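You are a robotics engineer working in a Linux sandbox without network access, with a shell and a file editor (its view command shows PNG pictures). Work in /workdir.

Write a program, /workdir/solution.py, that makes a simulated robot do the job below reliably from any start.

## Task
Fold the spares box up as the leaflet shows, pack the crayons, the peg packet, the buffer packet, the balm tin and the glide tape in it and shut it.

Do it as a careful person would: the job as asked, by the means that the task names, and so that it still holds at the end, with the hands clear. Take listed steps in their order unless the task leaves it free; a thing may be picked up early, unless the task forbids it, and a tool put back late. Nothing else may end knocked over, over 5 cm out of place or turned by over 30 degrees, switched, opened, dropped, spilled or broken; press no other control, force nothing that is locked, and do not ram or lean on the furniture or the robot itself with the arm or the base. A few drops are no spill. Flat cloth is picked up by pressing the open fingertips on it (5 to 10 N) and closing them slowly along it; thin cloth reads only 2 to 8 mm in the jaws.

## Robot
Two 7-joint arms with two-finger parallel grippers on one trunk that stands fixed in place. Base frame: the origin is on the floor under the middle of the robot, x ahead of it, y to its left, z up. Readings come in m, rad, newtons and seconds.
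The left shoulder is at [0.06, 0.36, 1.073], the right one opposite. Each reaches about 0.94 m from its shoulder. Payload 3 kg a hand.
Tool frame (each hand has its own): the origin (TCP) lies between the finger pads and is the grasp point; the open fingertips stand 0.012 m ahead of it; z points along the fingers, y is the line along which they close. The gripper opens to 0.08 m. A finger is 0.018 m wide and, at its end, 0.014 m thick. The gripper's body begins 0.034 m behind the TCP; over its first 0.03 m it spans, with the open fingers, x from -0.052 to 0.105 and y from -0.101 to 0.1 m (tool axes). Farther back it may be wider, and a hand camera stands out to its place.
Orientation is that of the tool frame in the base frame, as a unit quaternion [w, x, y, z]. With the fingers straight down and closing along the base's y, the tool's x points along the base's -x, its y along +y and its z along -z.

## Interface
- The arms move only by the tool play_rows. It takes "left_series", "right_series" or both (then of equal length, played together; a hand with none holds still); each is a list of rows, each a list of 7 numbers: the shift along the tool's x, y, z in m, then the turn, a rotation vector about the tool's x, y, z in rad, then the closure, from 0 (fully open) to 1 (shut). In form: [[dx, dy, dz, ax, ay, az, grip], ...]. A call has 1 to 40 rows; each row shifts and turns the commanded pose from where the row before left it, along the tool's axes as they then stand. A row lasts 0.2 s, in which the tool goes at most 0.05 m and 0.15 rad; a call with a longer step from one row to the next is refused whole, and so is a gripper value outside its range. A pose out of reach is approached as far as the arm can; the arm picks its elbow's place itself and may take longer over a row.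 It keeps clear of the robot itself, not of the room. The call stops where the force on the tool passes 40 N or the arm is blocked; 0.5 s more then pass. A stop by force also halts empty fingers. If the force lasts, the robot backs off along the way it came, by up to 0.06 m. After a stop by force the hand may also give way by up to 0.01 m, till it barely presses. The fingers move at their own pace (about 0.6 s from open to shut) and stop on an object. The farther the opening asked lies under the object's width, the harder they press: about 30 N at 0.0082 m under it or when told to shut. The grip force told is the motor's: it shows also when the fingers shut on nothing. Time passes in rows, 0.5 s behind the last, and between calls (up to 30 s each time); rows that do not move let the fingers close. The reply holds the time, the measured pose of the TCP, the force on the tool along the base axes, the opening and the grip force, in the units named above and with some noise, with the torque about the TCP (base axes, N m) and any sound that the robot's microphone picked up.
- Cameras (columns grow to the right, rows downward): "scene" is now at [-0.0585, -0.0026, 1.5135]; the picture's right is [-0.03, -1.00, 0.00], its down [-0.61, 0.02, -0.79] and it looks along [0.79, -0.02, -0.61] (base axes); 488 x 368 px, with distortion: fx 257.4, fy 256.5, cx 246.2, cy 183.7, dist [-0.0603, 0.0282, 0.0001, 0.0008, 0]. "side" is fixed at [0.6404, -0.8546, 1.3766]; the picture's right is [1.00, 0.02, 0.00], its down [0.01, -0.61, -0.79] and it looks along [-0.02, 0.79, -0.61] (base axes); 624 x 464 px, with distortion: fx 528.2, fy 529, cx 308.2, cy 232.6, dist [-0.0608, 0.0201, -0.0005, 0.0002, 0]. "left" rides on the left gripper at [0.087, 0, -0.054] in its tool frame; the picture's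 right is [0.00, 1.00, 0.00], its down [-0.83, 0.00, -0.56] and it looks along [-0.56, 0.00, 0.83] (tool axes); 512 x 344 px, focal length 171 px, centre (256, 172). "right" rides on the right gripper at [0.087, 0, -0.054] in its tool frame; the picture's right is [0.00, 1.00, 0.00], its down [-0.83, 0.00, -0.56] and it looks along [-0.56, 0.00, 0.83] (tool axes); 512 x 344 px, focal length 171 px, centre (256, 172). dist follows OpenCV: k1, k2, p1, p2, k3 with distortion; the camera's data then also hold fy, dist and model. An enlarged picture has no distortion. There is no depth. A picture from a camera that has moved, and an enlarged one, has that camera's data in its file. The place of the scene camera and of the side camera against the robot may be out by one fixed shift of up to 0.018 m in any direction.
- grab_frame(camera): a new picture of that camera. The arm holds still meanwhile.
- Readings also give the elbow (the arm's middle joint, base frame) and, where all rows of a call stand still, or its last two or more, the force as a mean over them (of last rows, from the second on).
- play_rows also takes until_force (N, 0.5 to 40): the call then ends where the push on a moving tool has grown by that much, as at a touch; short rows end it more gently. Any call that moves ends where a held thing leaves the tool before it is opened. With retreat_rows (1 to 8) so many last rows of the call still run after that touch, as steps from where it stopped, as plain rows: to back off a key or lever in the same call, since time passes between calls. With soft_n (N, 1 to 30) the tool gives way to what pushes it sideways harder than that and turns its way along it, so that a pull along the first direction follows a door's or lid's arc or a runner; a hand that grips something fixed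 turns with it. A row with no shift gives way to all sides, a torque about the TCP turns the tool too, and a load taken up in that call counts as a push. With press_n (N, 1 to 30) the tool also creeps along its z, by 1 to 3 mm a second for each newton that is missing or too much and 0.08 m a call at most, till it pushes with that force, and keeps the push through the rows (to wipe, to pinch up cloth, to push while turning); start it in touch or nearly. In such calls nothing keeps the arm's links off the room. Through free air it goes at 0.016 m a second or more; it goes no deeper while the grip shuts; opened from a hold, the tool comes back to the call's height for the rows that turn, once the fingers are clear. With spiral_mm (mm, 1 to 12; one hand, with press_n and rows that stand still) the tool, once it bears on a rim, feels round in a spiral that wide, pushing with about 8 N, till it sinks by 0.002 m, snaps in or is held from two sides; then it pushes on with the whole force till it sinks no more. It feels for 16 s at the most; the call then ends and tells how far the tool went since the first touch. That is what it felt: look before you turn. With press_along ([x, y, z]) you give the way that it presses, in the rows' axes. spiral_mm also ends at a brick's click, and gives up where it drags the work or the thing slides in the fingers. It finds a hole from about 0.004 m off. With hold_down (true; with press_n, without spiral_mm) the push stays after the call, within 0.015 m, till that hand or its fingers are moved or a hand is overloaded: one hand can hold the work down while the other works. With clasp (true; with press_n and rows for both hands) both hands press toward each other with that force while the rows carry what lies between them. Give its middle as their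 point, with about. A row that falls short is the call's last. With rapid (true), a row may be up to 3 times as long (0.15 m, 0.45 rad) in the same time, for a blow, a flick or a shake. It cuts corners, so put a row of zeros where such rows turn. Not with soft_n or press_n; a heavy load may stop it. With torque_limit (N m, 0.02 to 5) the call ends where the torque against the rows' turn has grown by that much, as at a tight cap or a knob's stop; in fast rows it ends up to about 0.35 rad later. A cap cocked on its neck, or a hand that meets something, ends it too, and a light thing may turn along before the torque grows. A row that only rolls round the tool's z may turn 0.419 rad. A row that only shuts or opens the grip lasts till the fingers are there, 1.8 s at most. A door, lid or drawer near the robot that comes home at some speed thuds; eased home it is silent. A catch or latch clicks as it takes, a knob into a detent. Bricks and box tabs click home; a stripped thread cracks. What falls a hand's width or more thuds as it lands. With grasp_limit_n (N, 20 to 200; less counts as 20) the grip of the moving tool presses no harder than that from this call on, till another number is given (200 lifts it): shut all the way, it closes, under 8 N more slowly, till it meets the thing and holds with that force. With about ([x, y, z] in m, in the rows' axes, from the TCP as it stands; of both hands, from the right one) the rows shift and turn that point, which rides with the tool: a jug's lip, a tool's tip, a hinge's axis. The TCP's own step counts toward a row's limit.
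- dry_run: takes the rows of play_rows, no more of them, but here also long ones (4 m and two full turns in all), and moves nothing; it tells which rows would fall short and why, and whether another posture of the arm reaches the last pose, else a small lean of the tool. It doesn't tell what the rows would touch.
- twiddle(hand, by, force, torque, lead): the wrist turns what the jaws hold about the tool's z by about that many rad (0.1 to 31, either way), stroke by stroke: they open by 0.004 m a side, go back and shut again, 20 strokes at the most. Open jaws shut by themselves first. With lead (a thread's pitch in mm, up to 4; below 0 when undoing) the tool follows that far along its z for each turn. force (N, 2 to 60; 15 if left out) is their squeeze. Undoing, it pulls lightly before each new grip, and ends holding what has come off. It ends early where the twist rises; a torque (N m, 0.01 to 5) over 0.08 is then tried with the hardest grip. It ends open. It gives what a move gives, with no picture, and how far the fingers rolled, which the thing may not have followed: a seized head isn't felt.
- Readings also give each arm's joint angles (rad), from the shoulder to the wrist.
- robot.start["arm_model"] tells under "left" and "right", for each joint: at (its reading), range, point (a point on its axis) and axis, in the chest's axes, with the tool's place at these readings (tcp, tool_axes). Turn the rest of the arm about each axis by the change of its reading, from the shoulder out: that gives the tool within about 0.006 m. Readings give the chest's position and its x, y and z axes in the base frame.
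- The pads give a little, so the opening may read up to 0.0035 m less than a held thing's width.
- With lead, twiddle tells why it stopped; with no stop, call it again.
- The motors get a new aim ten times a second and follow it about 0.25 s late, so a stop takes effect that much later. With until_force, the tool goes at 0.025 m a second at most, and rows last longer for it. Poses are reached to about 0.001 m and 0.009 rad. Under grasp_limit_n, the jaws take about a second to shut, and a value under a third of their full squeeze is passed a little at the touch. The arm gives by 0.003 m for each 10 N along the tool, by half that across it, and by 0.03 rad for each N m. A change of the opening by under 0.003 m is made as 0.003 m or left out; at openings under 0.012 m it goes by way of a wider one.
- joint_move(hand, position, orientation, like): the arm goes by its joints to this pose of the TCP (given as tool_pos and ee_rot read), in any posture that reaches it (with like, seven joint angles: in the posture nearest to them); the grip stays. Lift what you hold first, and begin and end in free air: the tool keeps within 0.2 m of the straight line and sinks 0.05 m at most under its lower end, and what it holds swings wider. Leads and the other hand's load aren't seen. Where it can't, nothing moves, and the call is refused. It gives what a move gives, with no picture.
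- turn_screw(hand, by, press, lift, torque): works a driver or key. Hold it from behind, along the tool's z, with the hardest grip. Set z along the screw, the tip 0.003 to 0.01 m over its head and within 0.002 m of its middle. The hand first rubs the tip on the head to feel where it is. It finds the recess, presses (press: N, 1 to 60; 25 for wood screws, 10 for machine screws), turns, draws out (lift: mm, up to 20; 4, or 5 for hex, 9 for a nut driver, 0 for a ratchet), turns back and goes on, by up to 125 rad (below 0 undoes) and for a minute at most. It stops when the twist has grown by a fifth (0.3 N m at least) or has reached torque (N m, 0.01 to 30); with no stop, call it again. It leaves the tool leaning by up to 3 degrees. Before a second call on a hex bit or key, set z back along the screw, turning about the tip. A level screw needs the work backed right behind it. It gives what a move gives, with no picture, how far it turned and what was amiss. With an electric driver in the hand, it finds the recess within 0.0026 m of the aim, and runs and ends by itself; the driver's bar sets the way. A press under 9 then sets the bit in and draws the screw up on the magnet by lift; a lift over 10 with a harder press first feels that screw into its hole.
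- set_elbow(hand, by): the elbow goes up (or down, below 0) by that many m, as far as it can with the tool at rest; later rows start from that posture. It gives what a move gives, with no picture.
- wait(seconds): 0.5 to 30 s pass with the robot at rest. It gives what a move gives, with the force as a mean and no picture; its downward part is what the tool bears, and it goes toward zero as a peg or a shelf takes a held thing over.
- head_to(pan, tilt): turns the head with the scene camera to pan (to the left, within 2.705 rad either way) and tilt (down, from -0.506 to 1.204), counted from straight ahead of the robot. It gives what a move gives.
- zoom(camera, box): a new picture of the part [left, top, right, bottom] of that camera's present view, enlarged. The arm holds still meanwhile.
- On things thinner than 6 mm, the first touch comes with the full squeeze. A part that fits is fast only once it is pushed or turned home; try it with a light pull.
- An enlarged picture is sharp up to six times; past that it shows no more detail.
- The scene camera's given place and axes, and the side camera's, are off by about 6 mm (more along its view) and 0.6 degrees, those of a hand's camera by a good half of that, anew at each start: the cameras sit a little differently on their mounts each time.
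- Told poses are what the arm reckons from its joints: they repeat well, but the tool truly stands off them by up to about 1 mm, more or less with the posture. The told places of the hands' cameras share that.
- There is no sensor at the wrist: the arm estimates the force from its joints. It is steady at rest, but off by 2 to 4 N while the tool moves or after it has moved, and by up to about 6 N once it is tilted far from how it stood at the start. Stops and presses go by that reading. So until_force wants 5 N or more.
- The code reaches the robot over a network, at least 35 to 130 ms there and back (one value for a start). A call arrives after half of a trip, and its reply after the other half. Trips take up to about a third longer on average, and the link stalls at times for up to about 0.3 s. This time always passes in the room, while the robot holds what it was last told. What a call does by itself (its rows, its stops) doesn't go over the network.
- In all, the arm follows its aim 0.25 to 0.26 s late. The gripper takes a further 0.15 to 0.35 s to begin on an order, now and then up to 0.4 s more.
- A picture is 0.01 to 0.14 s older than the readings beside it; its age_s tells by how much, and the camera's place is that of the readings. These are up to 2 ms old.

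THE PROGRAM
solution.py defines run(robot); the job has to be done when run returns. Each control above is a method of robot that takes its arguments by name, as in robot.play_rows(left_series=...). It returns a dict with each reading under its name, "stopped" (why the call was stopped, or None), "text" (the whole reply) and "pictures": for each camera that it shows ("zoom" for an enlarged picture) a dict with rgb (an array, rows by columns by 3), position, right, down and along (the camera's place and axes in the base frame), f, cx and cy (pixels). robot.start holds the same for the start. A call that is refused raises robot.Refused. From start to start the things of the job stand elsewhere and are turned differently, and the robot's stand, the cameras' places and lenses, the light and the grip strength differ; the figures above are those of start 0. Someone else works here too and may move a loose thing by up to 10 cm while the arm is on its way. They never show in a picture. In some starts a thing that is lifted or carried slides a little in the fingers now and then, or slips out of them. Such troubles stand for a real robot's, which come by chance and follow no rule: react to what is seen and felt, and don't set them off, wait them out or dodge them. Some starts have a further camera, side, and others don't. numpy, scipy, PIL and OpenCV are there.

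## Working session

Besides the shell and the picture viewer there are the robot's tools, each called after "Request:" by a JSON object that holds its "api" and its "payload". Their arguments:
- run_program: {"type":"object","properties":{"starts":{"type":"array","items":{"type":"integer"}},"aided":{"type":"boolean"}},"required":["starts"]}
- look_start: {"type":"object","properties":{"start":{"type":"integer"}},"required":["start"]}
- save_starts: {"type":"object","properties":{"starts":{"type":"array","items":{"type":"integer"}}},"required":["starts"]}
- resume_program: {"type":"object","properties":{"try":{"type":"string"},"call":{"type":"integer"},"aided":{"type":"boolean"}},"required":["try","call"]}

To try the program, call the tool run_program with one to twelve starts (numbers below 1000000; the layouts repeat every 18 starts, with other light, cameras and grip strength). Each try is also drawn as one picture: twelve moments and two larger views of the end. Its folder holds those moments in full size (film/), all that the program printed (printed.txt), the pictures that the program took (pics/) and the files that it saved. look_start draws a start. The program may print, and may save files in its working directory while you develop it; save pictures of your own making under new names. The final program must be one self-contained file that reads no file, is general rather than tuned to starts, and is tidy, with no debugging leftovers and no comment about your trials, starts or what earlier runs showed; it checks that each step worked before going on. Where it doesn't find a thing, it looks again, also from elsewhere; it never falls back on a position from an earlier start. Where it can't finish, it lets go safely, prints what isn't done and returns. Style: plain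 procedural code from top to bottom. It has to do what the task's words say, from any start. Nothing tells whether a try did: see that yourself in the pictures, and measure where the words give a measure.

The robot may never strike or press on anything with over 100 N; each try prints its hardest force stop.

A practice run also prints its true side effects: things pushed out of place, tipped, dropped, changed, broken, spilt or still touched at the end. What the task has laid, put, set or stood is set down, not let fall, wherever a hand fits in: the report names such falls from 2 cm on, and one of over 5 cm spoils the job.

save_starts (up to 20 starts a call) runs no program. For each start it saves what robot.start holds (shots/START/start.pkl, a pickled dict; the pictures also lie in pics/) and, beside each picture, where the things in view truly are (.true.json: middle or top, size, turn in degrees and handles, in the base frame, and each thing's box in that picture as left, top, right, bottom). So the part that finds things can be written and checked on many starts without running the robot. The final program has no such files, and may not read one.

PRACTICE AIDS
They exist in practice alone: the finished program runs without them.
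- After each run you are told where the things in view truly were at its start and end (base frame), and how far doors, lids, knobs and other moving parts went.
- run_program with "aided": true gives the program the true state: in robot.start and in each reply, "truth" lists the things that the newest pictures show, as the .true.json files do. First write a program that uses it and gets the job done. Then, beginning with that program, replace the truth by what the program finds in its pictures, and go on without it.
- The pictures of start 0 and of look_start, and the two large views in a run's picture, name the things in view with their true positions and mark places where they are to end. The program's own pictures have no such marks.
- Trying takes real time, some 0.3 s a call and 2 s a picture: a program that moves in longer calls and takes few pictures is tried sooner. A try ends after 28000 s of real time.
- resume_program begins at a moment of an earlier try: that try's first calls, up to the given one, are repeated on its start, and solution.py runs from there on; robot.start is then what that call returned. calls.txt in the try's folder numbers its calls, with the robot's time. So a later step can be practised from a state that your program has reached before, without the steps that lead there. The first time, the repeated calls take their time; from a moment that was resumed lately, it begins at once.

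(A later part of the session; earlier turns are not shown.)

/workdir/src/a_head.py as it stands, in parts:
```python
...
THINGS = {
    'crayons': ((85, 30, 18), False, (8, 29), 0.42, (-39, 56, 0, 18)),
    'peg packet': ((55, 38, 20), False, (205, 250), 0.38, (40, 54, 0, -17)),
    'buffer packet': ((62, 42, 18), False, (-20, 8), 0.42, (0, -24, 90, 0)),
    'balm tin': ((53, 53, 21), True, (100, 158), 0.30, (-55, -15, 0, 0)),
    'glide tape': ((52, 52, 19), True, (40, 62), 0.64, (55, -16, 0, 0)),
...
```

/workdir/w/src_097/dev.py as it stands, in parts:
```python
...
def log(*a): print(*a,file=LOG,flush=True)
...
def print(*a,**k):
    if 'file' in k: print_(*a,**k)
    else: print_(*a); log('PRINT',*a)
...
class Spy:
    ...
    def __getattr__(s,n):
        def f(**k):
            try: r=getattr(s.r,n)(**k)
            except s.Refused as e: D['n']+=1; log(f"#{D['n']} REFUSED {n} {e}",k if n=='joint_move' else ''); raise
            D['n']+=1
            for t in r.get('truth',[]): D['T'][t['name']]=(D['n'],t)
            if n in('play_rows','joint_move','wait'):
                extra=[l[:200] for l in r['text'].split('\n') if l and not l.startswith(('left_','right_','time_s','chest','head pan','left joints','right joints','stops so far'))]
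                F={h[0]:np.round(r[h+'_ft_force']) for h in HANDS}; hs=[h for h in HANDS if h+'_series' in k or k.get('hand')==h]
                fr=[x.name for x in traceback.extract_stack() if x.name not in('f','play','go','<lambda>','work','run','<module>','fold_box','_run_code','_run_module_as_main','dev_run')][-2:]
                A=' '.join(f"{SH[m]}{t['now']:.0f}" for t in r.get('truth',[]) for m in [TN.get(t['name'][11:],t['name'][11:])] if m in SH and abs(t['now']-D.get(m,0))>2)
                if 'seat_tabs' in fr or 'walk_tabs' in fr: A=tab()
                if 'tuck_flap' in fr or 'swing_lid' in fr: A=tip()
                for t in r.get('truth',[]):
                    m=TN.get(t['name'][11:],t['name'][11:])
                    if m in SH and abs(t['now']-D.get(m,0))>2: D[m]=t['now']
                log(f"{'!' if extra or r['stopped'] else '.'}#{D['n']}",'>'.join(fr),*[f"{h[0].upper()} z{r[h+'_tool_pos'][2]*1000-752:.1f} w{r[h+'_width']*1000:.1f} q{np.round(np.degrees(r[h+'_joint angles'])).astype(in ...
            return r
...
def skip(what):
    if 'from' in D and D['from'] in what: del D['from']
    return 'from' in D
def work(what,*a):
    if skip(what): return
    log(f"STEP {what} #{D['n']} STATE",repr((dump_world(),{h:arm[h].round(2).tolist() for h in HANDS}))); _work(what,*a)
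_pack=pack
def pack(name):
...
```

Request:
{"api": "run_program", "payload": {"starts": [28,35,23,25,31,36], "aided": true}}

```text
start 28: the program ran to its end; ended at 1094 s after 570 calls; force stops 0; side effects: none; picture: runs/097_start28/film.png
truly, at the start (base frame, m): spares box middle [0.7, -0.141, 0.741], turned 13.0 degrees; crayons middle [0.633, 0.312, 0.749], turned -14.0 degrees; spares box inside top [0.7, -0.139, 0.743], turned 13.0 degrees; peg packet middle [0.859, 0.352, 0.75], turned -85.0 degrees; buffer packet middle [0.643, -0.421, 0.749], turned -119.0 degrees; balm tin middle [0.728, -0.405, 0.75], turned -76.0 degrees; glide tape middle [0.911, -0.278, 0.749], turned -112.0 degrees; spares box left lid wing middle [0.541, 0.051, 0.741], turned to 0.0 degrees (shut 90.0, open 0.0); spares box left front ear middle [0.606, -0.278, 0.741], turned to -0.0 degrees (shut 90.0, open 0.0); spares box left back ear middle [0.556, -0.059, 0.741], turned to 0.0 degrees (shut 90.0, open 0.0); spares box lid middle [0.651, 0.073, 0.741], turned to 0.0 degrees (shut 90.0, open 0.0); spares box lid flap middle [0.628, 0.173, 0.741], turned to 0.0 degrees (shut 90.0, open 0.0); spares box left side middle [0.581, -0.168, 0.741], turned to 0.0 degrees (shut 90.0, open 0.0); spares box wall top middle [0.731, -0.279, 0.741], turned to -0.0 degrees (shut 90.0, open 0.0); spares box front wall middle [0.725, -0.25, 0.741], turned to -0.0 degrees (shut 90.0, open 0.0); spares box inner wall middle [0.738, -0.306, 0.741], turned to -0.0 degrees (shut 90.0, open 0.0)
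truly, at the end (base frame, m): spares box middle [0.644, -0.117, 0.741], turned 2.0 degrees; crayons middle [0.603, -0.062, 0.752], turned 1.0 degrees; spares box inside top [0.644, -0.115, 0.743], turned 2.0 degrees; peg packet middle [0.682, -0.061, 0.753], turned 2.0 degrees; buffer packet middle [0.644, -0.14, 0.752], turned -88.0 degrees; balm tin middle [0.589, -0.134, 0.753], turned -74.0 degrees; glide tape middle [0.7, -0.132, 0.752], turned -110.0 degrees; spares box wall top middle [0.647, -0.201, 0.793], turned to 80.2 degrees (shut 90.0, open 0.0); spares box front wall middle [0.647, -0.204, 0.767], turned to 89.5 degrees (shut 90.0, open 0.0); spares box inner wall middle [0.646, -0.197, 0.769], turned to 98.8 degrees (shut 90.0, open 0.0); spares box lid flap middle [0.646, -0.192, 0.768], turned to 86.2 degrees (shut 90.0, open 0.0); spares box right front ear middle [0.713, -0.198, 0.766], turned to 89.6 degrees (shut 90.0, open 0.0); spares box left front ear middle [0.58, -0.203, 0.766], turned to 89.6 degrees (shut 90.0, open 0.0); spares box lid middle [0.643, -0.11, 0.791], turned to 93.6 degrees (shut 90.0, open 0.0); spares box back wall middle [0.64, -0.03, 0.767], turned to 87.6 degrees (shut 90.0, open 0.0); spares box right back ear middle [0.708, -0.031, 0.766], turned to 89.5 degrees (shut 90.0, open 0.0)
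truly, parts that move: spares box left lid wing turns from 90 (shut) to 0 (open) degrees: 0 at the start, 0 to 157 on the way, 92.3 at the end; spares box left front ear turns from 90 (shut) to 0 (open) degrees: -0 at the start, -43 to 146.9 on the way, 89.6 at the end; spares box left back ear turns from 90 (shut) to 0 (open) degrees: 0 at the start, -43.8 to 145.1 on the way, 89.5 at the end; spares box lid turns from 90 (shut) to 0 (open) degrees: 0 at the start, 0 to 93.6 on the way, 93.6 at the end; spares box lid flap turns from 90 (shut) to 0 (open) degrees: 0 at the start, 0 to 122.2 on the way, 86.2 at the end; spares box left side turns from 90 (shut) to 0 (open) degrees: 0 at the start, 0 to 150.6 on the way, 91.2 at the end; spares box wall top turns from 90 (shut) to 0 (open) degrees: -0 at the start, -0.2 to 98.2 on the way, 80.2 at the end; spares box front wall turns from 90 (shut) to 0 (open) degrees: -0 at the start, -0.1 to 90.5 on the way, 89.5 at the end

start 35: the program ran to its end; ended at 1110 s after 571 calls; force stops 0; side effects: none; picture: runs/097_start35/film.png
truly, at the start (base frame, m): spares box middle [0.724, -0.139, 0.741], turned 12.0 degrees; crayons middle [0.616, 0.316, 0.749], turned 8.0 degrees; spares box inside top [0.723, -0.137, 0.743], turned 12.0 degrees; peg packet middle [0.777, 0.307, 0.75], turned -76.0 degrees; buffer packet middle [0.607, -0.398, 0.749], turned -118.0 degrees; balm tin middle [0.735, -0.375, 0.75], turned -75.0 degrees; glide tape middle [0.926, -0.282, 0.749], turned -57.0 degrees; spares box left lid wing middle [0.567, 0.055, 0.741], turned to 0.0 degrees (shut 90.0, open 0.0); spares box lid flap middle [0.656, 0.176, 0.741], turned to 0.0 degrees (shut 90.0, open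 0.0); spares box lid middle [0.677, 0.076, 0.741], turned to 0.0 degrees (shut 90.0, open 0.0); spares box left front ear middle [0.628, -0.274, 0.741], turned to -0.0 degrees (shut 90.0, open 0.0); spares box left side middle [0.604, -0.164, 0.741], turned to 0.0 degrees (shut 90.0, open 0.0); spares box left back ear middle [0.581, -0.055, 0.741], turned to 0.0 degrees (shut 90.0, open 0.0); spares box back wall middle [0.7, -0.029, 0.741], turned to -0.0 degrees (shut 90.0, open 0.0); spares box right lid wing middle [0.786, 0.102, 0.741], turned to 0.0 degrees (shut 90.0, open 0.0); spares box front wall middle [0.747, -0.249, 0.741], turned to -0.0 degrees (shut 90.0, open 0.0)
truly, at the end (base frame, m): spares box middle [0.647, -0.119, 0.741], turned 3.0 degrees; crayons middle [0.609, -0.064, 0.752], turned 3.0 degrees; spares box inside top [0.647, -0.117, 0.743], turned 3.0 degrees; peg packet middle [0.684, -0.062, 0.753], turned 2.0 degrees; buffer packet middle [0.65, -0.142, 0.752], turned -87.0 degrees; balm tin middle [0.591, -0.135, 0.753], turned -73.0 degrees; glide tape middle [0.702, -0.13, 0.752], turned -55.0 degrees; spares box wall top middle [0.651, -0.202, 0.793], turned to 79.5 degrees (shut 90.0, open 0.0); spares box lid flap middle [0.651, -0.194, 0.772], turned to 87.3 degrees (shut 90.0, open 0.0); spares box front wall middle [0.651, -0.205, 0.767], turned to 89.5 degrees (shut 90.0, open 0.0); spares box inner wall middle [0.651, -0.198, 0.769], turned to 99.5 degrees (shut 90.0, open 0.0); spares box right front ear middle [0.718, -0.199, 0.766], turned to 89.6 degrees (shut 90.0, open 0.0); spares box left front ear middle [0.584, -0.205, 0.767], turned to 89.6 degrees (shut 90.0, open 0.0); spares box lid middle [0.647, -0.112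, 0.793], turned to 92.4 degrees (shut 90.0, open 0.0); spares box back wall middle [0.643, -0.031, 0.767], turned to 87.5 degrees (shut 90.0, open 0.0); spares box right back ear middle [0.711, -0.032, 0.766], turned to 89.5 degrees (shut 90.0, open 0.0)
truly, parts that move: spares box left lid wing turns from 90 (shut) to 0 (open) degrees: 0 at the start, 0 to 155.9 on the way, 92.9 at the end; spares box lid flap turns from 90 (shut) to 0 (open) degrees: 0 at the start, 0 to 119.9 on the way, 87.3 at the end; spares box lid turns from 90 (shut) to 0 (open) degrees: 0 at the start, 0 to 92.4 on the way, 92.4 at the end; spares box left front ear turns from 90 (shut) to 0 (open) degrees: -0 at the start, -40.8 to 146.5 on the way, 89.6 at the end; spares box left side turns from 90 (shut) to 0 (open) degrees: 0 at the start, 0 to 149.8 on the way, 89.5 at the end; spares box left back ear turns from 90 (shut) to 0 (open) degrees: 0 at the start, -40.8 to 145.4 on the way, 89.4 at the end; spares box back wall turns from 90 (shut) to 0 (open) degrees: -0 at the start, -0.1 to 90.5 on the way, 87.5 at the end; spares box right lid wing turns from 90 (shut) to 0 (open) degrees: 0 at the start, 0 to 156.1 on the way, 93 at the end
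Broke off while packing the crayons: stopped in row 5 (left hand): the held thing left the tool; the commanded pose is now the measured one

start 23: the program ran to its end; ended at 1093 s after 584 calls; force stops 1, the hardest at 40 N; side effects: none; picture: runs/097_start23/film.png
truly, at the start (base frame, m): spares box middle [0.726, -0.127, 0.741], turned 12.0 degrees; crayons middle [0.643, 0.333, 0.749], turned -36.0 degrees; spares box inside top [0.726, -0.125, 0.743], turned 12.0 degrees; peg packet middle [0.83, 0.302, 0.75], turned -84.0 degrees; buffer packet middle [0.633, -0.419, 0.749], turned -123.0 degrees; balm tin middle [0.726, -0.42, 0.75], turned -57.0 degrees; glide tape middle [0.836, -0.411, 0.749], turned -99.0 degrees; spares box left front ear middle [0.63, -0.262, 0.741], turned to -0.0 degrees (shut 90.0, open 0.0); spares box left lid wing middle [0.571, 0.068, 0.741], turned to 0.0 degrees (shut 90.0, open 0.0); spares box lid flap middle [0.66, 0.188, 0.741], turned to 0.0 degrees (shut 90.0, open 0.0); spares box lid middle [0.681, 0.088, 0.741], turned to 0.0 degrees (shut 90.0, open 0.0); spares box left side middle [0.607, -0.152, 0.741], turned to 0.0 degrees (shut 90.0, open 0.0); spares box inner wall middle [0.761, -0.293, 0.741], turned to -0.0 degrees (shut 90.0, open 0.0); spares box wall top middle [0.755, -0.265, 0.741], turned to -0.0 degrees (shut 90.0, open 0.0); spares box front wall middle [0.75, -0.237, 0.741], turned to -0.0 degrees (shut 90.0, open 0.0); spares box left back ear middle [0.584, -0.043, 0.741], turned to 0.0 degrees (shut 90.0, open 0.0)
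truly, at the end (base frame, m): spares box middle [0.649, -0.118, 0.741], turned 2.0 degrees; crayons middle [0.606, -0.066, 0.752], turned 3.0 degrees; spares box inside top [0.649, -0.116, 0.743], turned 2.0 degrees; peg packet middle [0.685, -0.065, 0.753], turned 2.0 degrees; buffer packet middle [0.651, -0.146, 0.752], turned -87.0 degrees; balm tin middle [0.594, -0.139, 0.753], turned -54.0 degrees; glide tape middle [0.705, -0.134, 0.752], turned -97.0 degrees; spares box wall top middle [0.653, -0.202, 0.793], turned to 79.5 degrees (shut 90.0, open 0.0); spares box front wall middle [0.653, -0.205, 0.767], turned to 89.5 degrees (shut 90.0, open 0.0); spares box inner wall middle [0.652, -0.198, 0.769], turned to 99.5 degrees (shut 90.0, open 0.0); spares box lid flap middle [0.652, -0.193, 0.768], turned to 86.2 degrees (shut 90.0, open 0.0); spares box right front ear middle [0.719, -0.199, 0.767], turned to 89.6 degrees (shut 90.0, open 0.0); spares box left front ear middle [0.585, -0.204, 0.767], turned to 89.6 degrees (shut 90.0, open 0.0); spares box lid middle [0.649, -0.111, 0.791], turned to 93.6 degrees (shut 90.0, open 0.0); spares box back wall middle [0.645, -0.031, 0.767], turned to 87.6 degrees (shut 90.0, open 0.0); spares box right back ear middle [0.713, -0.032, 0.767], turned to 89.5 degrees (shut 90.0, open 0.0)
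truly, parts that move: spares box left front ear turns from 90 (shut) to 0 (open) degrees: -0 at the start, -42 to 147 on the way, 89.6 at the end; spares box left lid wing turns from 90 (shut) to 0 (open) degrees: 0 at the start, 0 to 156.1 on the way, 92.6 at the end; spares box lid flap turns from 90 (shut) to 0 (open) degrees: 0 at the start, 0 to 123.7 on the way, 86.2 at the end; spares box lid turns from 90 (shut) to 0 (open) degrees: 0 at the start, -0.1 to 93.6 on the way, 93.6 at the end; spares box left side turns from 90 (shut) to 0 (open) degrees: 0 at the start, 0 to 150.8 on the way, 89.5 at the end; spares box inner wall turns from 90 (shut) to 0 (open) degrees: -0 at the start, -0 to 110.1 on the way, 99.5 at the end; spares box wall top turns from 90 (shut) to 0 (open) degrees: -0 at the start, -0.1 to 98.4 on the way, 79.5 at the end; spares box front wall turns from 90 (shut) to 0 (open) degrees: -0 at the start, -0.1 to 90.5 on the way, 89.5 at the end
Broke off while folding the far side: stopped in row 4 (right hand): the force on the tool passed its limit at 40 N (the readings are from after the stop); the commanded pose is now the measured one

start 25: the program ran to its end; ended at 1062 s after 566 calls; force stops 0; side effects: none; picture: runs/097_start25/film.png
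truly, at the start (base frame, m): spares box middle [0.701, -0.064, 0.741], turned -11.0 degrees; crayons middle [0.607, 0.269, 0.749], turned 17.0 degrees; spares box inside top [0.701, -0.062, 0.743], turned -11.0 degrees; peg packet middle [0.769, 0.369, 0.75], turned -107.0 degrees; buffer packet middle [0.581, -0.399, 0.749], turned -119.0 degrees; balm tin middle [0.734, -0.379, 0.75], turned -53.0 degrees; glide tape middle [0.845, -0.39, 0.749], turned -103.0 degrees; spares box left lid wing middle [0.633, 0.176, 0.741], turned to 0.0 degrees (shut 90.0, open 0.0); spares box left back ear middle [0.602, 0.069, 0.741], turned to 0.0 degrees (shut 90.0, open 0.0); spares box lid middle [0.742, 0.152, 0.741], turned to 0.0 degrees (shut 90.0, open 0.0); spares box back wall middle [0.722, 0.047, 0.741], turned to -0.0 degrees (shut 90.0, open 0.0); spares box left side middle [0.581, -0.041, 0.741], turned to 0.0 degrees (shut 90.0, open 0.0); spares box lid flap middle [0.761, 0.252, 0.741], turned to 0.0 degrees (shut 90.0, open 0.0); spares box right lid wing middle [0.853, 0.134, 0.741], turned to 0.0 degrees (shut 90.0, open 0.0); spares box left front ear middle [0.56, -0.151, 0.741], turned to -0.0 degrees (shut 90.0, open 0.0); spares box right back ear middle [0.842, 0.023, 0.741], turned to 0.0 degrees (shut 90.0, open 0.0)
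truly, at the end (base frame, m): spares box middle [0.645, -0.121, 0.741], turned 1.0 degrees; crayons middle [0.604, -0.067, 0.752], turned 1.0 degrees; spares box inside top [0.645, -0.119, 0.743], turned 1.0 degrees; peg packet middle [0.681, -0.068, 0.753], turned -179.0 degrees; buffer packet middle [0.644, -0.145, 0.752], turned -90.0 degrees; balm tin middle [0.589, -0.137, 0.753], turned -53.0 degrees; glide tape middle [0.702, -0.137, 0.752], turned -104.0 degrees; spares box wall top middle [0.647, -0.205, 0.793], turned to 79.9 degrees (shut 90.0, open 0.0); spares box front wall middle [0.647, -0.208, 0.767], turned to 89.5 degrees (shut 90.0, open 0.0); spares box inner wall middle [0.647, -0.201, 0.769], turned to 99.2 degrees (shut 90.0, open 0.0); spares box lid flap middle [0.647, -0.196, 0.767], turned to 85.9 degrees (shut 90.0, open 0.0); spares box right front ear middle [0.714, -0.203, 0.767], turned to 89.6 degrees (shut 90.0, open 0.0); spares box left front ear middle [0.58, -0.206, 0.767], turned to 89.6 degrees (shut 90.0, open 0.0); spares box lid middle [0.645, -0.114, 0.79], turned to 93.9 degrees (shut 90.0, open 0.0); spares box back wall middle [0.644, -0.034, 0.767], turned to 87.6 degrees (shut 90.0, open 0.0); spares box right lid wing middle [0.736, -0.115, 0.77], turned to 94.4 degrees (shut 90.0, open 0.0)
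truly, parts that move: spares box left lid wing turns from 90 (shut) to 0 (open) degrees: 0 at the start, 0 to 156 on the way, 92.9 at the end; spares box left back ear turns from 90 (shut) to 0 (open) degrees: 0 at the start, -44.4 to 146.2 on the way, 89.5 at the end; spares box lid turns from 90 (shut) to 0 (open) degrees: 0 at the start, -0.1 to 93.9 on the way, 93.9 at the end; spares box back wall turns from 90 (shut) to 0 (open) degrees: -0 at the start, -0.3 to 90.5 on the way, 87.6 at the end; spares box left side turns from 90 (shut) to 0 (open) degrees: 0 at the start, 0 to 150.7 on the way, 90.5 at the end; spares box lid flap turns from 90 (shut) to 0 (open) degrees: 0 at the start, 0 to 120.1 on the way, 85.9 at the end; spares box right lid wing turns from 90 (shut) to 0 (open) degrees: 0 at the start, 0 to 158.3 on the way, 94.4 at the end; spares box left front ear turns from 90 (shut) to 0 (open) degrees: -0 at the start, -43.2 to 145.7 on the way, 89.6 at the end

start 31: the program ran to its end; ended at 1061 s after 546 calls; force stops 0; side effects: none; picture: runs/097_start31/film.png
truly, at the start (base frame, m): spares box middle [0.698, -0.116, 0.741], turned 11.0 degrees; crayons middle [0.646, 0.286, 0.749], turned -10.0 degrees; spares box inside top [0.698, -0.115, 0.743], turned 11.0 degrees; peg packet middle [0.774, 0.341, 0.75], turned -104.0 degrees; buffer packet middle [0.614, -0.402, 0.749], turned -82.0 degrees; balm tin middle [0.726, -0.417, 0.75], turned -42.0 degrees; glide tape middle [0.876, -0.289, 0.749], turned -102.0 degrees; spares box lid flap middle [0.637, 0.199, 0.741], turned to 0.0 degrees (shut 90.0, open 0.0); spares box lid middle [0.657, 0.099, 0.741], turned to 0.0 degrees (shut 90.0, open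 0.0); spares box right lid wing middle [0.766, 0.124, 0.741], turned to 0.0 degrees (shut 90.0, open 0.0); spares box left lid wing middle [0.546, 0.081, 0.741], turned to 0.0 degrees (shut 90.0, open 0.0); spares box back wall middle [0.677, -0.006, 0.741], turned to -0.0 degrees (shut 90.0, open 0.0); spares box right back ear middle [0.797, 0.017, 0.741], turned to 0.0 degrees (shut 90.0, open 0.0); spares box left back ear middle [0.557, -0.03, 0.741], turned to 0.0 degrees (shut 90.0, open 0.0); spares box leaflet middle [0.986, 0.004, 0.873], turned -83.0 degrees; spares box right side middle [0.818, -0.093, 0.741], turned to 0.0 degrees (shut 90.0, open 0.0)
truly, at the end (base frame, m): spares box middle [0.648, -0.118, 0.741], turned 2.0 degrees; crayons middle [0.606, -0.064, 0.752], turned 1.0 degrees; spares box inside top [0.648, -0.116, 0.743], turned 2.0 degrees; peg packet middle [0.685, -0.064, 0.753], turned -178.0 degrees; buffer packet middle [0.648, -0.14, 0.752], turned -88.0 degrees; balm tin middle [0.592, -0.136, 0.753], turned -40.0 degrees; glide tape middle [0.703, -0.133, 0.752], turned -100.0 degrees; spares box wall top middle [0.652, -0.201, 0.793], turned to 79.9 degrees (shut 90.0, open 0.0); spares box lid flap middle [0.651, -0.193, 0.773], turned to 87.8 degrees (shut 90.0, open 0.0); spares box front wall middle [0.652, -0.205, 0.767], turned to 89.5 degrees (shut 90.0, open 0.0); spares box inner wall middle [0.651, -0.198, 0.769], turned to 99.1 degrees (shut 90.0, open 0.0); spares box right front ear middle [0.719, -0.199, 0.767], turned to 89.6 degrees (shut 90.0, open 0.0); spares box left front ear middle [0.584, -0.204, 0.767], turned to 89.6 degrees (shut 90.0, open 0.0); spares box lid middle [0.648, -0.111, 0.793], turned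 to 91.8 degrees (shut 90.0, open 0.0); spares box back wall middle [0.645, -0.03, 0.767], turned to 87.5 degrees (shut 90.0, open 0.0); spares box right back ear middle [0.713, -0.032, 0.767], turned to 89.5 degrees (shut 90.0, open 0.0)
truly, parts that move: spares box lid flap turns from 90 (shut) to 0 (open) degrees: 0 at the start, 0 to 124.5 on the way, 87.8 at the end; spares box lid turns from 90 (shut) to 0 (open) degrees: 0 at the start, -0.1 to 92.2 on the way, 91.8 at the end; spares box right lid wing turns from 90 (shut) to 0 (open) degrees: 0 at the start, 0 to 156.7 on the way, 93.4 at the end; spares box left lid wing turns from 90 (shut) to 0 (open) degrees: 0 at the start, 0 to 155.5 on the way, 91.9 at the end; spares box back wall turns from 90 (shut) to 0 (open) degrees: -0 at the start, -1 to 90.5 on the way, 87.5 at the end; spares box right back ear turns from 90 (shut) to 0 (open) degrees: 0 at the start, -33.4 to 146.7 on the way, 89.5 at the end; spares box left back ear turns from 90 (shut) to 0 (open) degrees: 0 at the start, -39.5 to 143.7 on the way, 89.4 at the end; spares box right side turns from 90 (shut) to 0 (open) degrees: 0 at the start, 0 to 148 on the way, 90.4 at the end

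start 36: the program ran to its end; ended at 1046 s after 573 calls; force stops 0; side effects: none; picture: runs/097_start36/film.png
truly, at the start (base frame, m): spares box middle [0.691, -0.08, 0.741], turned -2.0 degrees; crayons middle [0.697, 0.306, 0.749], turned -9.0 degrees; spares box inside top [0.691, -0.079, 0.743], turned -2.0 degrees; peg packet middle [0.783, 0.339, 0.75], turned -107.0 degrees; buffer packet middle [0.624, -0.387, 0.749], turned -107.0 degrees; balm tin middle [0.729, -0.398, 0.75], turned -85.0 degrees; glide tape middle [0.924, -0.276, 0.749], turned -65.0 degrees; spares box lid flap middle [0.7, 0.241, 0.741], turned to 0.0 degrees (shut 90.0, open 0.0); spares box left lid wing middle [0.586, 0.145, 0.741], turned to 0.0 degrees (shut 90.0, open 0.0); spares box inner wall middle [0.687, -0.25, 0.741], turned to -0.0 degrees (shut 90.0, open 0.0); spares box lid middle [0.697, 0.139, 0.741], turned to 0.0 degrees (shut 90.0, open 0.0); spares box left front ear middle [0.566, -0.189, 0.741], turned to -0.0 degrees (shut 90.0, open 0.0); spares box wall top middle [0.687, -0.221, 0.741], turned to -0.0 degrees (shut 90.0, open 0.0); spares box front wall middle [0.688, -0.193, 0.741], turned to -0.0 degrees (shut 90.0, open 0.0); spares box left back ear middle [0.572, 0.035, 0.741], turned to 0.0 degrees (shut 90.0, open 0.0); spares box right lid wing middle [0.809, 0.139, 0.741], turned to 0.0 degrees (shut 90.0, open 0.0)
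truly, at the end (base frame, m): spares box middle [0.648, -0.119, 0.741], turned 2.0 degrees; crayons middle [0.607, -0.064, 0.752], turned 2.0 degrees; spares box inside top [0.648, -0.117, 0.743], turned 2.0 degrees; peg packet middle [0.688, -0.063, 0.753], turned -177.0 degrees; buffer packet middle [0.639, -0.15, 0.752], turned -99.0 degrees; balm tin middle [0.593, -0.136, 0.753], turned -83.0 degrees; glide tape middle [0.684, -0.169, 0.752], turned -23.0 degrees; spares box wall top middle [0.651, -0.202, 0.793], turned to 81.2 degrees (shut 90.0, open 0.0); spares box lid flap middle [0.65, -0.194, 0.785], turned to 90.4 degrees (shut 90.0, open 0.0); spares box front wall middle [0.651, -0.206, 0.767], turned to 89.5 degrees (shut 90.0, open 0.0); spares box inner wall middle [0.651, -0.198, 0.768], turned to 97.9 degrees (shut 90.0, open 0.0); spares box right front ear middle [0.717, -0.2, 0.766], turned to 89.6 degrees (shut 90.0, open 0.0); spares box left front ear middle [0.584, -0.205, 0.767], turned to 89.6 degrees (shut 90.0, open 0.0); spares box lid middle [0.648, -0.111, 0.799], turned to 87.9 degrees (shut 90.0, open 0.0); spares box back wall middle [0.645, -0.031, 0.767], turned to 87.1 degrees (shut 90.0, open 0.0); spares box right lid wing middle [0.739, -0.113, 0.78], turned to 92.5 degrees (shut 90.0, open 0.0)
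truly, parts that move: spares box lid flap turns from 90 (shut) to 0 (open) degrees: 0 at the start, 0 to 121.5 on the way, 90.4 at the end; spares box left lid wing turns from 90 (shut) to 0 (open) degrees: 0 at the start, 0 to 157.1 on the way, 93.6 at the end; spares box inner wall turns from 90 (shut) to 0 (open) degrees: -0 at the start, -0 to 110.1 on the way, 97.9 at the end; spares box lid turns from 90 (shut) to 0 (open) degrees: 0 at the start, 0 to 88 on the way, 87.9 at the end; spares box left front ear turns from 90 (shut) to 0 (open) degrees: -0 at the start, -41.6 to 147.4 on the way, 89.6 at the end; spares box wall top turns from 90 (shut) to 0 (open) degrees: -0 at the start, -0.2 to 97.8 on the way, 81.2 at the end; spares box front wall turns from 90 (shut) to 0 (open) degrees: -0 at the start, -0 to 90.4 on the way, 89.5 at the end; spares box left back ear turns from 90 (shut) to 0 (open) degrees: 0 at the start, -44.7 to 143.9 on the way, 89.5 at the end
Broke off while packing the crayons: stopped in row 1 (left hand): the held thing left the tool; the commanded pose is now the measured one
```

```bash
cd /workdir; n=$(grep 'STEP pack glide' runs/097_start36/log.txt | grep -oE '#[0-9]+' | head -1 | tr -d '#'); ./N 097_start36 $n 600 170 | grep -v -E 'hover>|approach>|park>' | sed -E 's/q\[[^]]*\]//g; s/sN=.*eFf=[^ ]*//'
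```

```text
STEP pack glide tape #492
.#494 look_for>hover R z228.1 w80.0  F [1 0 -0] [4 -1 1] 
THING glide tape [924 -276 -65] [1.7 0.1 61.2]
.#496 take>hover R z147.9 w80.0  F [0 1 -1] [2 -0 -2] 
.#497 fetch>take R z76.8 w80.0  F [0 1 -0] [2 -3 -1] 
THING glide tape [924 -276 -65] [0.2 -0.9 68 ]
.#499 fetch>take R z30.2 w80.0  F [0 1 -0] [3 -1 -2] 
.#500 fetch>take R z6.5 w80.0  F [0 1 -0] [3 -1 -1] 
.#501 take>grip R z6.2 w50.5  F [0 1 -0] [2 -1 -1] 
.#502 fetch>take R z33.9 w50.5  F [1 1 -1] [2 -1 -2] 
.#503 fetch>set_down R z33.5 w50.5  F [1 1 -1] [3 -4 -4] 
.#504 fetch>set_down R z6.0 w50.5  F [1 1 -1] [3 -2 -1] 
.#505 set_down>grip R z6.0 w57.5  F [1 1 -1] [2 -2 -2] 
.#506 fetch>set_down R z76.6 w57.5  F [2 1 -1] [2 -3 -3] 
.#507 pack>rise R z148.1 w57.5  F [1 0 -0] [3 -1 -0] 
THING glide tape [763 -340 -66] [1.9 -0.7 64 ]
.#510 take>hover R z147.8 w68.5  F [1 1 -1] [3 0 1] 
.#511 put>take R z78.2 w68.5  F [1 1 -1] [2 -1 1] 
THING glide tape [763 -340 -66] [2.6 0.8 67.6]
.#513 put>take R z31.0 w68.5  F [1 1 -1] [2 -1 1] 
.#514 put>take R z7.4 w68.5  F [1 1 -0] [2 -1 1] 
.#515 take>grip R z7.5 w51.0  F [1 1 -0] [4 -0 1] 
.#516 put>take R z35.7 w51.0  F [1 1 -1] [2 1 -2] 
.#517 pack>put R z71.1 w51.0  F [1 1 -1] [2 -1 -0] 
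.#518 pack>put R z70.6 w51.0  F [-0 0 -1] [3 -2 -0] 
CHECK right pack 100 169 [-0.7 -2 -0.3]
.#520 put>set_down R z70.9 w51.0  F [-0 0 -1] [4 -2 -0] 
.#521 put>set_down R z10.7 w51.0  F [-0 0 -1] [3 -2 1] 
.#522 set_down>grip R z10.6 w58.0  F [-0 0 -1] [3 -2 0] 
.#523 put>set_down R z81.5 w58.0  F [-0 0 -1] [1 -2 0] 
.#524 pack>rise R z147.8 w58.0  F [0 0 -1] [4 0 -1] 
THING glide tape [629 -135 -63] [1.2 -0.8 68.6]
SEE #531 True 653/714 1s [575.2 -123.2 2.8] err[3.5 0.6 0.4]  eNb=85(+3) eFb=87(+3) h1=90(+4) h2=81 h3=98 fl=72(+3) wN=94 wF=92(+3) in=53
THING crayons [531 -69 2] [4.8 -2.8 1.4]
THING peg packet [612 -68 -177] [2.2 -1.7 -1.5]
THING buffer packet [575 -148 -87] [1.4 -2.4 0.2]
THING balm tin [518 -141 -82] [1.7 -0.9 75.6]
THING glide tape [629 -135 -63] [4.5 -2 71 ]
STEP shutting the lid #531
CHECK right swing_lid 300 326 [0.1 -0.7 -0.3]
.#535 shut_lid>swing_lid R z66.8 w60.0  F [0 -0 -0] [4 -3 -0] h4=0.0 h5=-0.0 fl=71.5 tip 314.4/42.9 y=-0.8
.#536 shut_lid>swing_lid R z46.2 w59.5  F [1 -0 -0] [4 -2 10] h4=0.0 h5=-0.0 fl=71.5 tip 314.4/42.9 y=-0.8
CHECK left swing_lid 377 409 [0.2 -3.7 -0.3]
.#540 shut_lid>swing_lid L z-22.4 w0.0  F [1 -1 -1] [3 -2 10] h4=0.0 h5=-0.0 fl=71.5 tip 314.4/42.9 y=-0.8
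.#541 shut_lid>swing_lid L z-22.4 w0.0  F [-1 3 -1] [4 -3 8] h4=0.0 h5=0.0 fl=71.5 tip 314.4/42.9 y=-0.8
.#542 shut_lid>swing_lid L z111.4 w0.0  F [-0 1 -3] [3 -4 10] h4=0.0 h5=21.3 fl=71.4 tip 287.3/104.3 y=-1.8
.#543 shut_lid>swing_lid L z117.7 w0.0  F [-1 -0 0] [4 -2 8] h4=0.0 h5=44.5 fl=71.4 tip 234.7/155.0 y=0.2
.#544 shut_lid>swing_lid L z91.6 w0.0  F [1 1 -0] [4 -3 8] h4=0.0 h5=59.4 fl=71.4 tip 192.0/174.8 y=0.2
.#545 shut_lid>swing_lid R z72.2 w60.0  F [0 1 0] [3 -1 1] h4=90.5 h5=59.5 fl=71.4 tip -87.8/105.1 y=0.2
.#546 shut_lid>tuck_flap R z86.1 w60.0  F [1 1 -0] [3 -3 0] h4=90.5 h5=59.5 fl=71.4 tip -87.8/105.1 y=0.2
.#547 shut_lid>tuck_flap L z80.0 w0.0  F [0 0 1] [3 -3 -1] h4=90.1 h5=67.6 fl=71.4 tip -92.9/81.4 y=0.2
.#548 shut_lid>tuck_flap R z74.8 w60.0  F [-0 1 0] [3 -4 2] h4=88.8 h5=69.5 fl=105.2 tip -68.7/69.4 y=2.2
.#549 shut_lid>tuck_flap L z69.9 w0.0  R z61.4 w60.0  F [0 2 2] [2 -6 2] h4=87.8 h5=80.3 fl=104.9 tip -68.7/42.5 y=2.2
.#550 shut_lid>tuck_flap R z67.0 w60.0  F [1 2 2] [3 -1 0] h4=88.0 h5=80.3 fl=93.9 tip -77.2/42.3 y=2.2
.#551 shut_lid>tuck_flap L z62.3 w0.0  F [0 1 1] [3 -1 -0] h4=87.8 h5=87.0 fl=91.4 tip -76.7/23.7 y=2.2
.#552 shut_lid>tuck_flap R z141.5 w60.0  F [0 0 -0] [3 -2 1] h4=87.6 h5=87.4 fl=91.0 tip -76.7/23.2 y=2.2
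.#553 shut_box>shut_lid L z61.2 w0.0  F [-4 2 11] [4 -3 1] 
.#554 shut_lid>wait F [-3 2 11] [4 -3 1] 
.#555 shut_box>shut_lid L z70.0 w0.0  F [0 -0 0] [4 -3 1] 
.#556 shut_lid>rise L z148.1 w0.0  F [1 -0 -1] [3 -2 -1] 
SEE #562 True 705/730 6s [577.7 -124.2 2.1] err[2.6 -2.8 0 ]  eNb=90 eFb=90 h1=90(+4) h2=81 h3=98 h4=87 h5=88 fl=90(-16) wN=94 wF=92(+3) in=55
STEP pushing the box back #562
CHECK right push_back 534 536 [-0.4 1.5 0.1]
.#566 shut_box>push_back R z22.1 w80.0  F [0 -0 -2] [2 -1 0] 
.#567 shut_box>push_back R z21.6 w80.0  F [0 0 -2] [4 0 -2] 
.#568 shut_box>push_back R z22.1 w80.0  F [1 0 -1] [4 -1 -1] 
SEE #573 True 737/762 1s [650.5 -121.9 2.2] err[2.6 -3 0.2]  eNb=90 eFb=90 h1=90(+4) h2=81 h3=98 h4=87 h5=88(+3) fl=90(-17) wN=94 wF=92(+3) in=12
END {'crayons': (array([607., -64., 752]), 0), 'peg packet': (array([688., -63., 753]), 0), 'buffer packet': (array([639., -150., 752]), 0), 'balm tin': (array([593., -13
```

```bash
cd /workdir && python - <<'E'
import glob,cv2,numpy as np
run='runs/097_start36'
pics=sorted([p for p in glob.glob(run+'/pics/*.png') if not p.split('/')[-1].startswith('000')],key=lambda p:int(p.split('/')[-1].split('_')[0]))
grabs=[int(l.split()[0]) for l in open(run+'/calls.txt') if 'grab_frame' in l]
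P=dict(zip(grabs,pics)); ks=[k for k in grabs if 524<k<545]; print(ks,[P[k][-14:] for k in ks])
ims=[cv2.imread(P[k]) for k in ks][-4:]
cv2.imwrite('w/a.png',np.vstack([np.hstack(ims[:2]),np.hstack(ims[2:])]))
E
```

```text
[525, 530, 531, 534, 539] ['/580_right.png', 's/585_left.png', '/586_right.png', '/589_right.png', 's/595_left.png']
```

View /workdir/w/a.png

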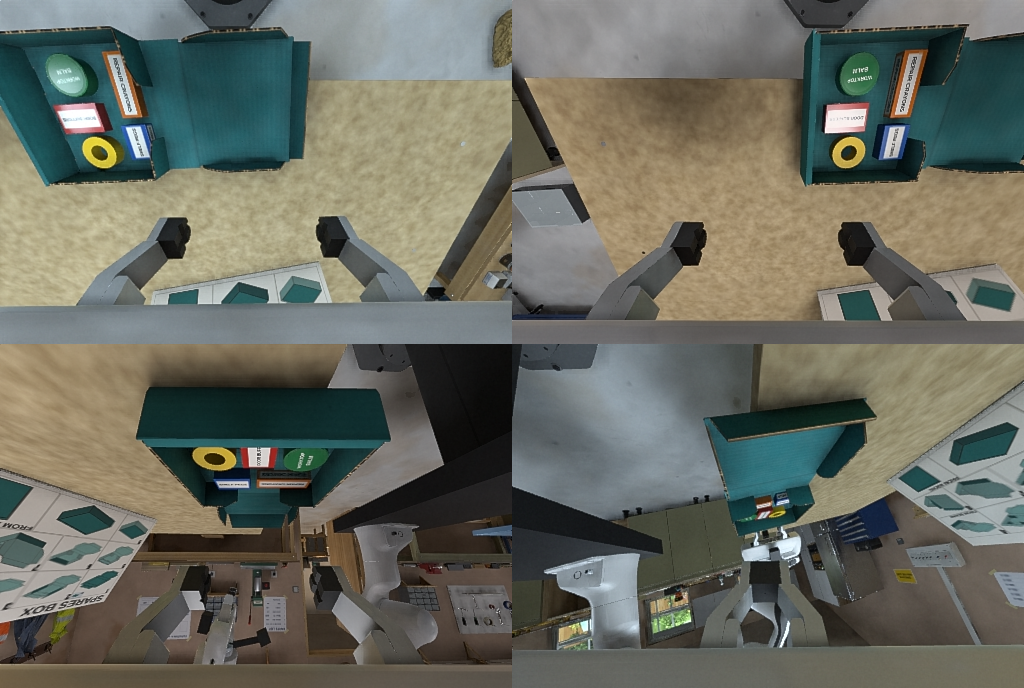

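```bash
cd /workdir && python - <<'E'
p='/workdir/src/dev.py'; s=open(p).read()
s=s.replace("            for t in r.get('truth',[]): D['T'][t['name']]=(D['n'],t)\n            if n in","""            for t in r.get('truth',[]):
                o=D['T'].get(t['name'])
                if o and t['name'] in THINGS and D.get('watch') and np.linalg.norm(np.subtract(t['centre'],o[1]['centre']))>.0035: log('MOVED',t['name'],o[0],D['n'],np.array(o[1]['centre'])*1000,np.array(t['centre'])*1000,t['yaw'],t['tilt'])
                D['T'][t['name']]=(D['n'],t)
            if n in""")
s=s.replace("    if skip(what): return\n    log(f\"STEP {what}","    if skip(what): return\n    D['watch']='shutting' in what\n    log(f\"STEP {what}")
open(p,'w').write(s)
E
./R 097_start36 shutting vis "shut_box()"
```

```text
097_start36 531
```

Request:
{"api": "resume_program", "payload": {"try": "097_start36", "call": 531, "aided": true}}

```text
start 36: the program ran to its end; ended at 1045 s after 42 calls; force stops 0; side effects: none; picture: runs/098_start36/film.png
truly, at the start (base frame, m): spares box middle [0.691, -0.08, 0.741], turned -2.0 degrees; crayons middle [0.697, 0.306, 0.749], turned -9.0 degrees; spares box inside top [0.691, -0.079, 0.743], turned -2.0 degrees; peg packet middle [0.783, 0.339, 0.75], turned -107.0 degrees; buffer packet middle [0.624, -0.387, 0.749], turned -107.0 degrees; balm tin middle [0.729, -0.398, 0.75], turned -85.0 degrees; glide tape middle [0.924, -0.276, 0.749], turned -65.0 degrees; spares box lid flap middle [0.7, 0.241, 0.741], turned to 0.0 degrees (shut 90.0, open 0.0); spares box left lid wing middle [0.586, 0.145, 0.741], turned to 0.0 degrees (shut 90.0, open 0.0); spares box inner wall middle [0.687, -0.25, 0.741],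 turned to -0.0 degrees (shut 90.0, open 0.0); spares box lid middle [0.697, 0.139, 0.741], turned to 0.0 degrees (shut 90.0, open 0.0); spares box left front ear middle [0.566, -0.189, 0.741], turned to -0.0 degrees (shut 90.0, open 0.0); spares box wall top middle [0.687, -0.221, 0.741], turned to -0.0 degrees (shut 90.0, open 0.0); spares box front wall middle [0.688, -0.193, 0.741], turned to -0.0 degrees (shut 90.0, open 0.0); spares box left back ear middle [0.572, 0.035, 0.741], turned to 0.0 degrees (shut 90.0, open 0.0); spares box right lid wing middle [0.809, 0.139, 0.741], turned to 0.0 degrees (shut 90.0, open 0.0)
truly, at the end (base frame, m): spares box middle [0.647, -0.119, 0.741], turned 2.0 degrees; crayons middle [0.606, -0.064, 0.752], turned 2.0 degrees; spares box inside top [0.646, -0.117, 0.743], turned 2.0 degrees; peg packet middle [0.687, -0.063, 0.753], turned -177.0 degrees; buffer packet middle [0.649, -0.143, 0.752], turned -87.0 degrees; balm tin middle [0.592, -0.136, 0.753], turned -83.0 degrees; glide tape middle [0.703, -0.13, 0.752], turned -64.0 degrees; spares box wall top middle [0.65, -0.202, 0.793], turned to 81.2 degrees (shut 90.0, open 0.0); spares box lid flap middle [0.649, -0.194, 0.772], turned to 87.5 degrees (shut 90.0, open 0.0); spares box front wall middle [0.65, -0.206, 0.767], turned to 89.5 degrees (shut 90.0, open 0.0); spares box inner wall middle [0.65, -0.198, 0.768], turned to 97.9 degrees (shut 90.0, open 0.0); spares box right front ear middle [0.716, -0.2, 0.766], turned to 89.6 degrees (shut 90.0, open 0.0); spares box left front ear middle [0.583, -0.205, 0.767], turned to 89.6 degrees (shut 90.0, open 0.0); spares box lid middle [0.646, -0.112, 0.793], turned to 92.2 degrees (shut 90.0, open 0.0);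 spares box back wall middle [0.643, -0.031, 0.767], turned to 87.5 degrees (shut 90.0, open 0.0); spares box right back ear middle [0.711, -0.033, 0.766], turned to 89.5 degrees (shut 90.0, open 0.0)
truly, parts that move: spares box lid flap turns from 90 (shut) to 0 (open) degrees: 0 at the start, 0 to 121.5 on the way, 87.5 at the end; spares box left lid wing turns from 90 (shut) to 0 (open) degrees: 0 at the start, 0 to 157.1 on the way, 93.6 at the end; spares box inner wall turns from 90 (shut) to 0 (open) degrees: -0 at the start, -0 to 110.1 on the way, 97.9 at the end; spares box lid turns from 90 (shut) to 0 (open) degrees: 0 at the start, 0 to 92.2 on the way, 92.2 at the end; spares box left front ear turns from 90 (shut) to 0 (open) degrees: -0 at the start, -41.6 to 147.4 on the way, 89.6 at the end; spares box wall top turns from 90 (shut) to 0 (open) degrees: -0 at the start, -0.2 to 97.8 on the way, 81.2 at the end; spares box front wall turns from 90 (shut) to 0 (open) degrees: -0 at the start, -0 to 90.4 on the way, 89.5 at the end; spares box left back ear turns from 90 (shut) to 0 (open) degrees: 0 at the start, -44.7 to 143.9 on the way, 89.5 at the end
```

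```bash
cd /workdir && ./N 098_start36 531 600 150 | grep -v -E 'park>' | sed -E 's/q\[[^]]*\]//g; s/sN=.*eFf=[^ ]*//' | head -44
```

```text
STEP shutting the lid #531
.#532 hover>grip R z208.0 w60.0  F [0 1 -1] [3 0 0] h281 wF92 eFf90 h190 h398 fl72 eNf90 sF91
.#533 approach>hover R z148.3 w60.0  F [1 1 1] [4 -2 1] sN91
CHECK right swing_lid 300 326 [0.2 -0.6 -0.3]
.#535 shut_lid>swing_lid R z67.1 w60.0  F [1 0 0] [3 -3 2] 
.#536 shut_lid>swing_lid R z46.1 w59.7  F [1 -1 -1] [1 -4 8] 
.#537 hover>grip L z207.7 w0.0  F [0 -1 -1] [2 -4 8] 
.#538 approach>hover L z147.9 w0.0  F [0 0 -2] [2 -3 7] wN94
CHECK left swing_lid 374 402 [0.5 -3.2 -0.3]
.#540 shut_lid>swing_lid L z-22.6 w0.0  F [-0 -1 -1] [1 -3 8] 
.#541 shut_lid>swing_lid L z-22.8 w0.0  F [-1 4 -1] [2 -3 6] 
.#542 shut_lid>swing_lid L z111.0 w0.0  F [1 -1 -2] [4 -3 9] 
MOVED crayons 542 543 [531 -70 752] [535 -67 752] 1.0 0
MOVED balm tin 542 543 [518 -142 754] [520 -139 753] -83.0 0
.#543 shut_lid>swing_lid L z117.7 w0.0  F [-1 0 0] [3 -3 5] 
.#544 shut_lid>swing_lid L z91.1 w0.0  F [-1 2 -1] [2 -2 5] h4=90.5 h5=59.7 fl=71.3 tip -88.0/104.6 y=1.2
.#545 shut_lid>swing_lid R z71.8 w60.0  F [0 2 -0] [3 -3 -1] h4=90.5 h5=59.8 fl=71.3 tip -88.1/104.3 y=1.2
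.#546 shut_lid>tuck_flap R z86.4 w60.0  F [1 0 -0] [3 -1 -0] h4=90.5 h5=59.8 fl=71.3 tip -88.1/104.3 y=1.2
.#547 shut_lid>tuck_flap L z80.5 w0.0  F [1 -1 0] [3 -2 0] h4=90.4 h5=66.9 fl=71.3 tip -93.0/82.7 y=0.2
.#548 shut_lid>tuck_flap R z74.8 w60.0  F [-1 2 -1] [5 -6 -0] h4=89.2 h5=68.5 fl=107.8 tip -66.9/70.8 y=0.2
.#549 shut_lid>tuck_flap L z70.6 w0.0  R z61.8 w60.0  F [-0 2 1] [5 -4 2] h4=88.9 h5=78.2 fl=110.0 
.#550 shut_lid>tuck_flap R z67.0 w60.0  F [-0 0 2] [4 -3 2] h4=89.1 h5=78.3 fl=95.3 tip -77.2/44.8 y=0.2
.#551 shut_lid>tuck_flap L z62.1 w0.0  F [1 -1 2] [4 -3 2] h4=88.8 h5=86.1 fl=92.5 tip -76.7/23.4 y=0.2
.#552 shut_lid>tuck_flap R z141.1 w60.0  F [0 -1 -0] [3 -2 1] h4=88.5 h5=86.6 fl=92.0 tip -76.7/22.9 y=0.2
.#553 shut_box>shut_lid L z56.0 w0.0  F [1 -0 -0] [2 -2 -0] h592 h488 fl88
.#554 shut_lid>wait F [0 0 -0] [2 -2 -0] 
.#555 shut_box>shut_lid L z70.1 w0.0  F [-0 -1 -2] [2 -2 -0] 
.#556 shut_lid>rise L z148.4 w0.0  F [-1 -2 -2] [3 -0 1] 
.#557 hover>grip R z141.2 w80.0  F [0 -1 -2] [3 1 1] 
.#559 hover>grip L z148.2 w79.5  F [1 0 -2] [3 -2 2] 
SEE #562 True 686/737 6s [578.1 -125 2 ] err[3.9 -2.3 0.5]  eNb=90 eFb=90 h1=90(+4) h2=81 h3=98 h4=88 h5=92 fl=88(-13) wN=94 
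STEP pushing the box back #562
.#564 approach>hover R z147.8 w80.0  F [2 0 -1] [3 -1 -0] 
CHECK right push_back 443 455 [-0.9 1.2 -0.6]
.#566 shut_box>push_back R z21.6 w80.0  F [2 1 -1] [4 -1 -1] 
.#567 shut_box>push_back R z22.1 w80.0  F [1 0 -0] [2 -1 -0] 
.#568 shut_box>push_back R z22.1 w80.0  F [1 1 -1] [2 -2 -1] 
SEE #573 True 723/773 1s [649.8 -121.4 2.6] err[3.2 -2.5 0.3]  eNb=90 eFb=90 h1=90(+4) h2=81 h3=98 h4=88 h5=92 fl=88(-14) wN=
```

```bash
cd /workdir && ls runs/098_start36/pics/*.png | head; python - <<'E'
import glob,cv2,numpy as np
a=cv2.imread('runs/097_start36/pics/595_left.png'); b=cv2.imread(sorted(p for p in glob.glob('runs/098_start36/pics/*_left.png') if '/000' not in p)[0])
cv2.imwrite('w/a.png',np.hstack([cv2.resize(i[135:200,210:300],None,fx=5,fy=5,interpolation=cv2.INTER_CUBIC) for i in (a,b)]))
E
```

```text
runs/098_start36/pics/587_right.png
runs/098_start36/pics/590_right.png
runs/098_start36/pics/596_left.png
runs/098_start36/pics/619_left.png
runs/098_start36/pics/620_right.png
runs/098_start36/pics/623_right.png
runs/098_start36/pics/630_left.png
runs/098_start36/pics/631_right.png
```

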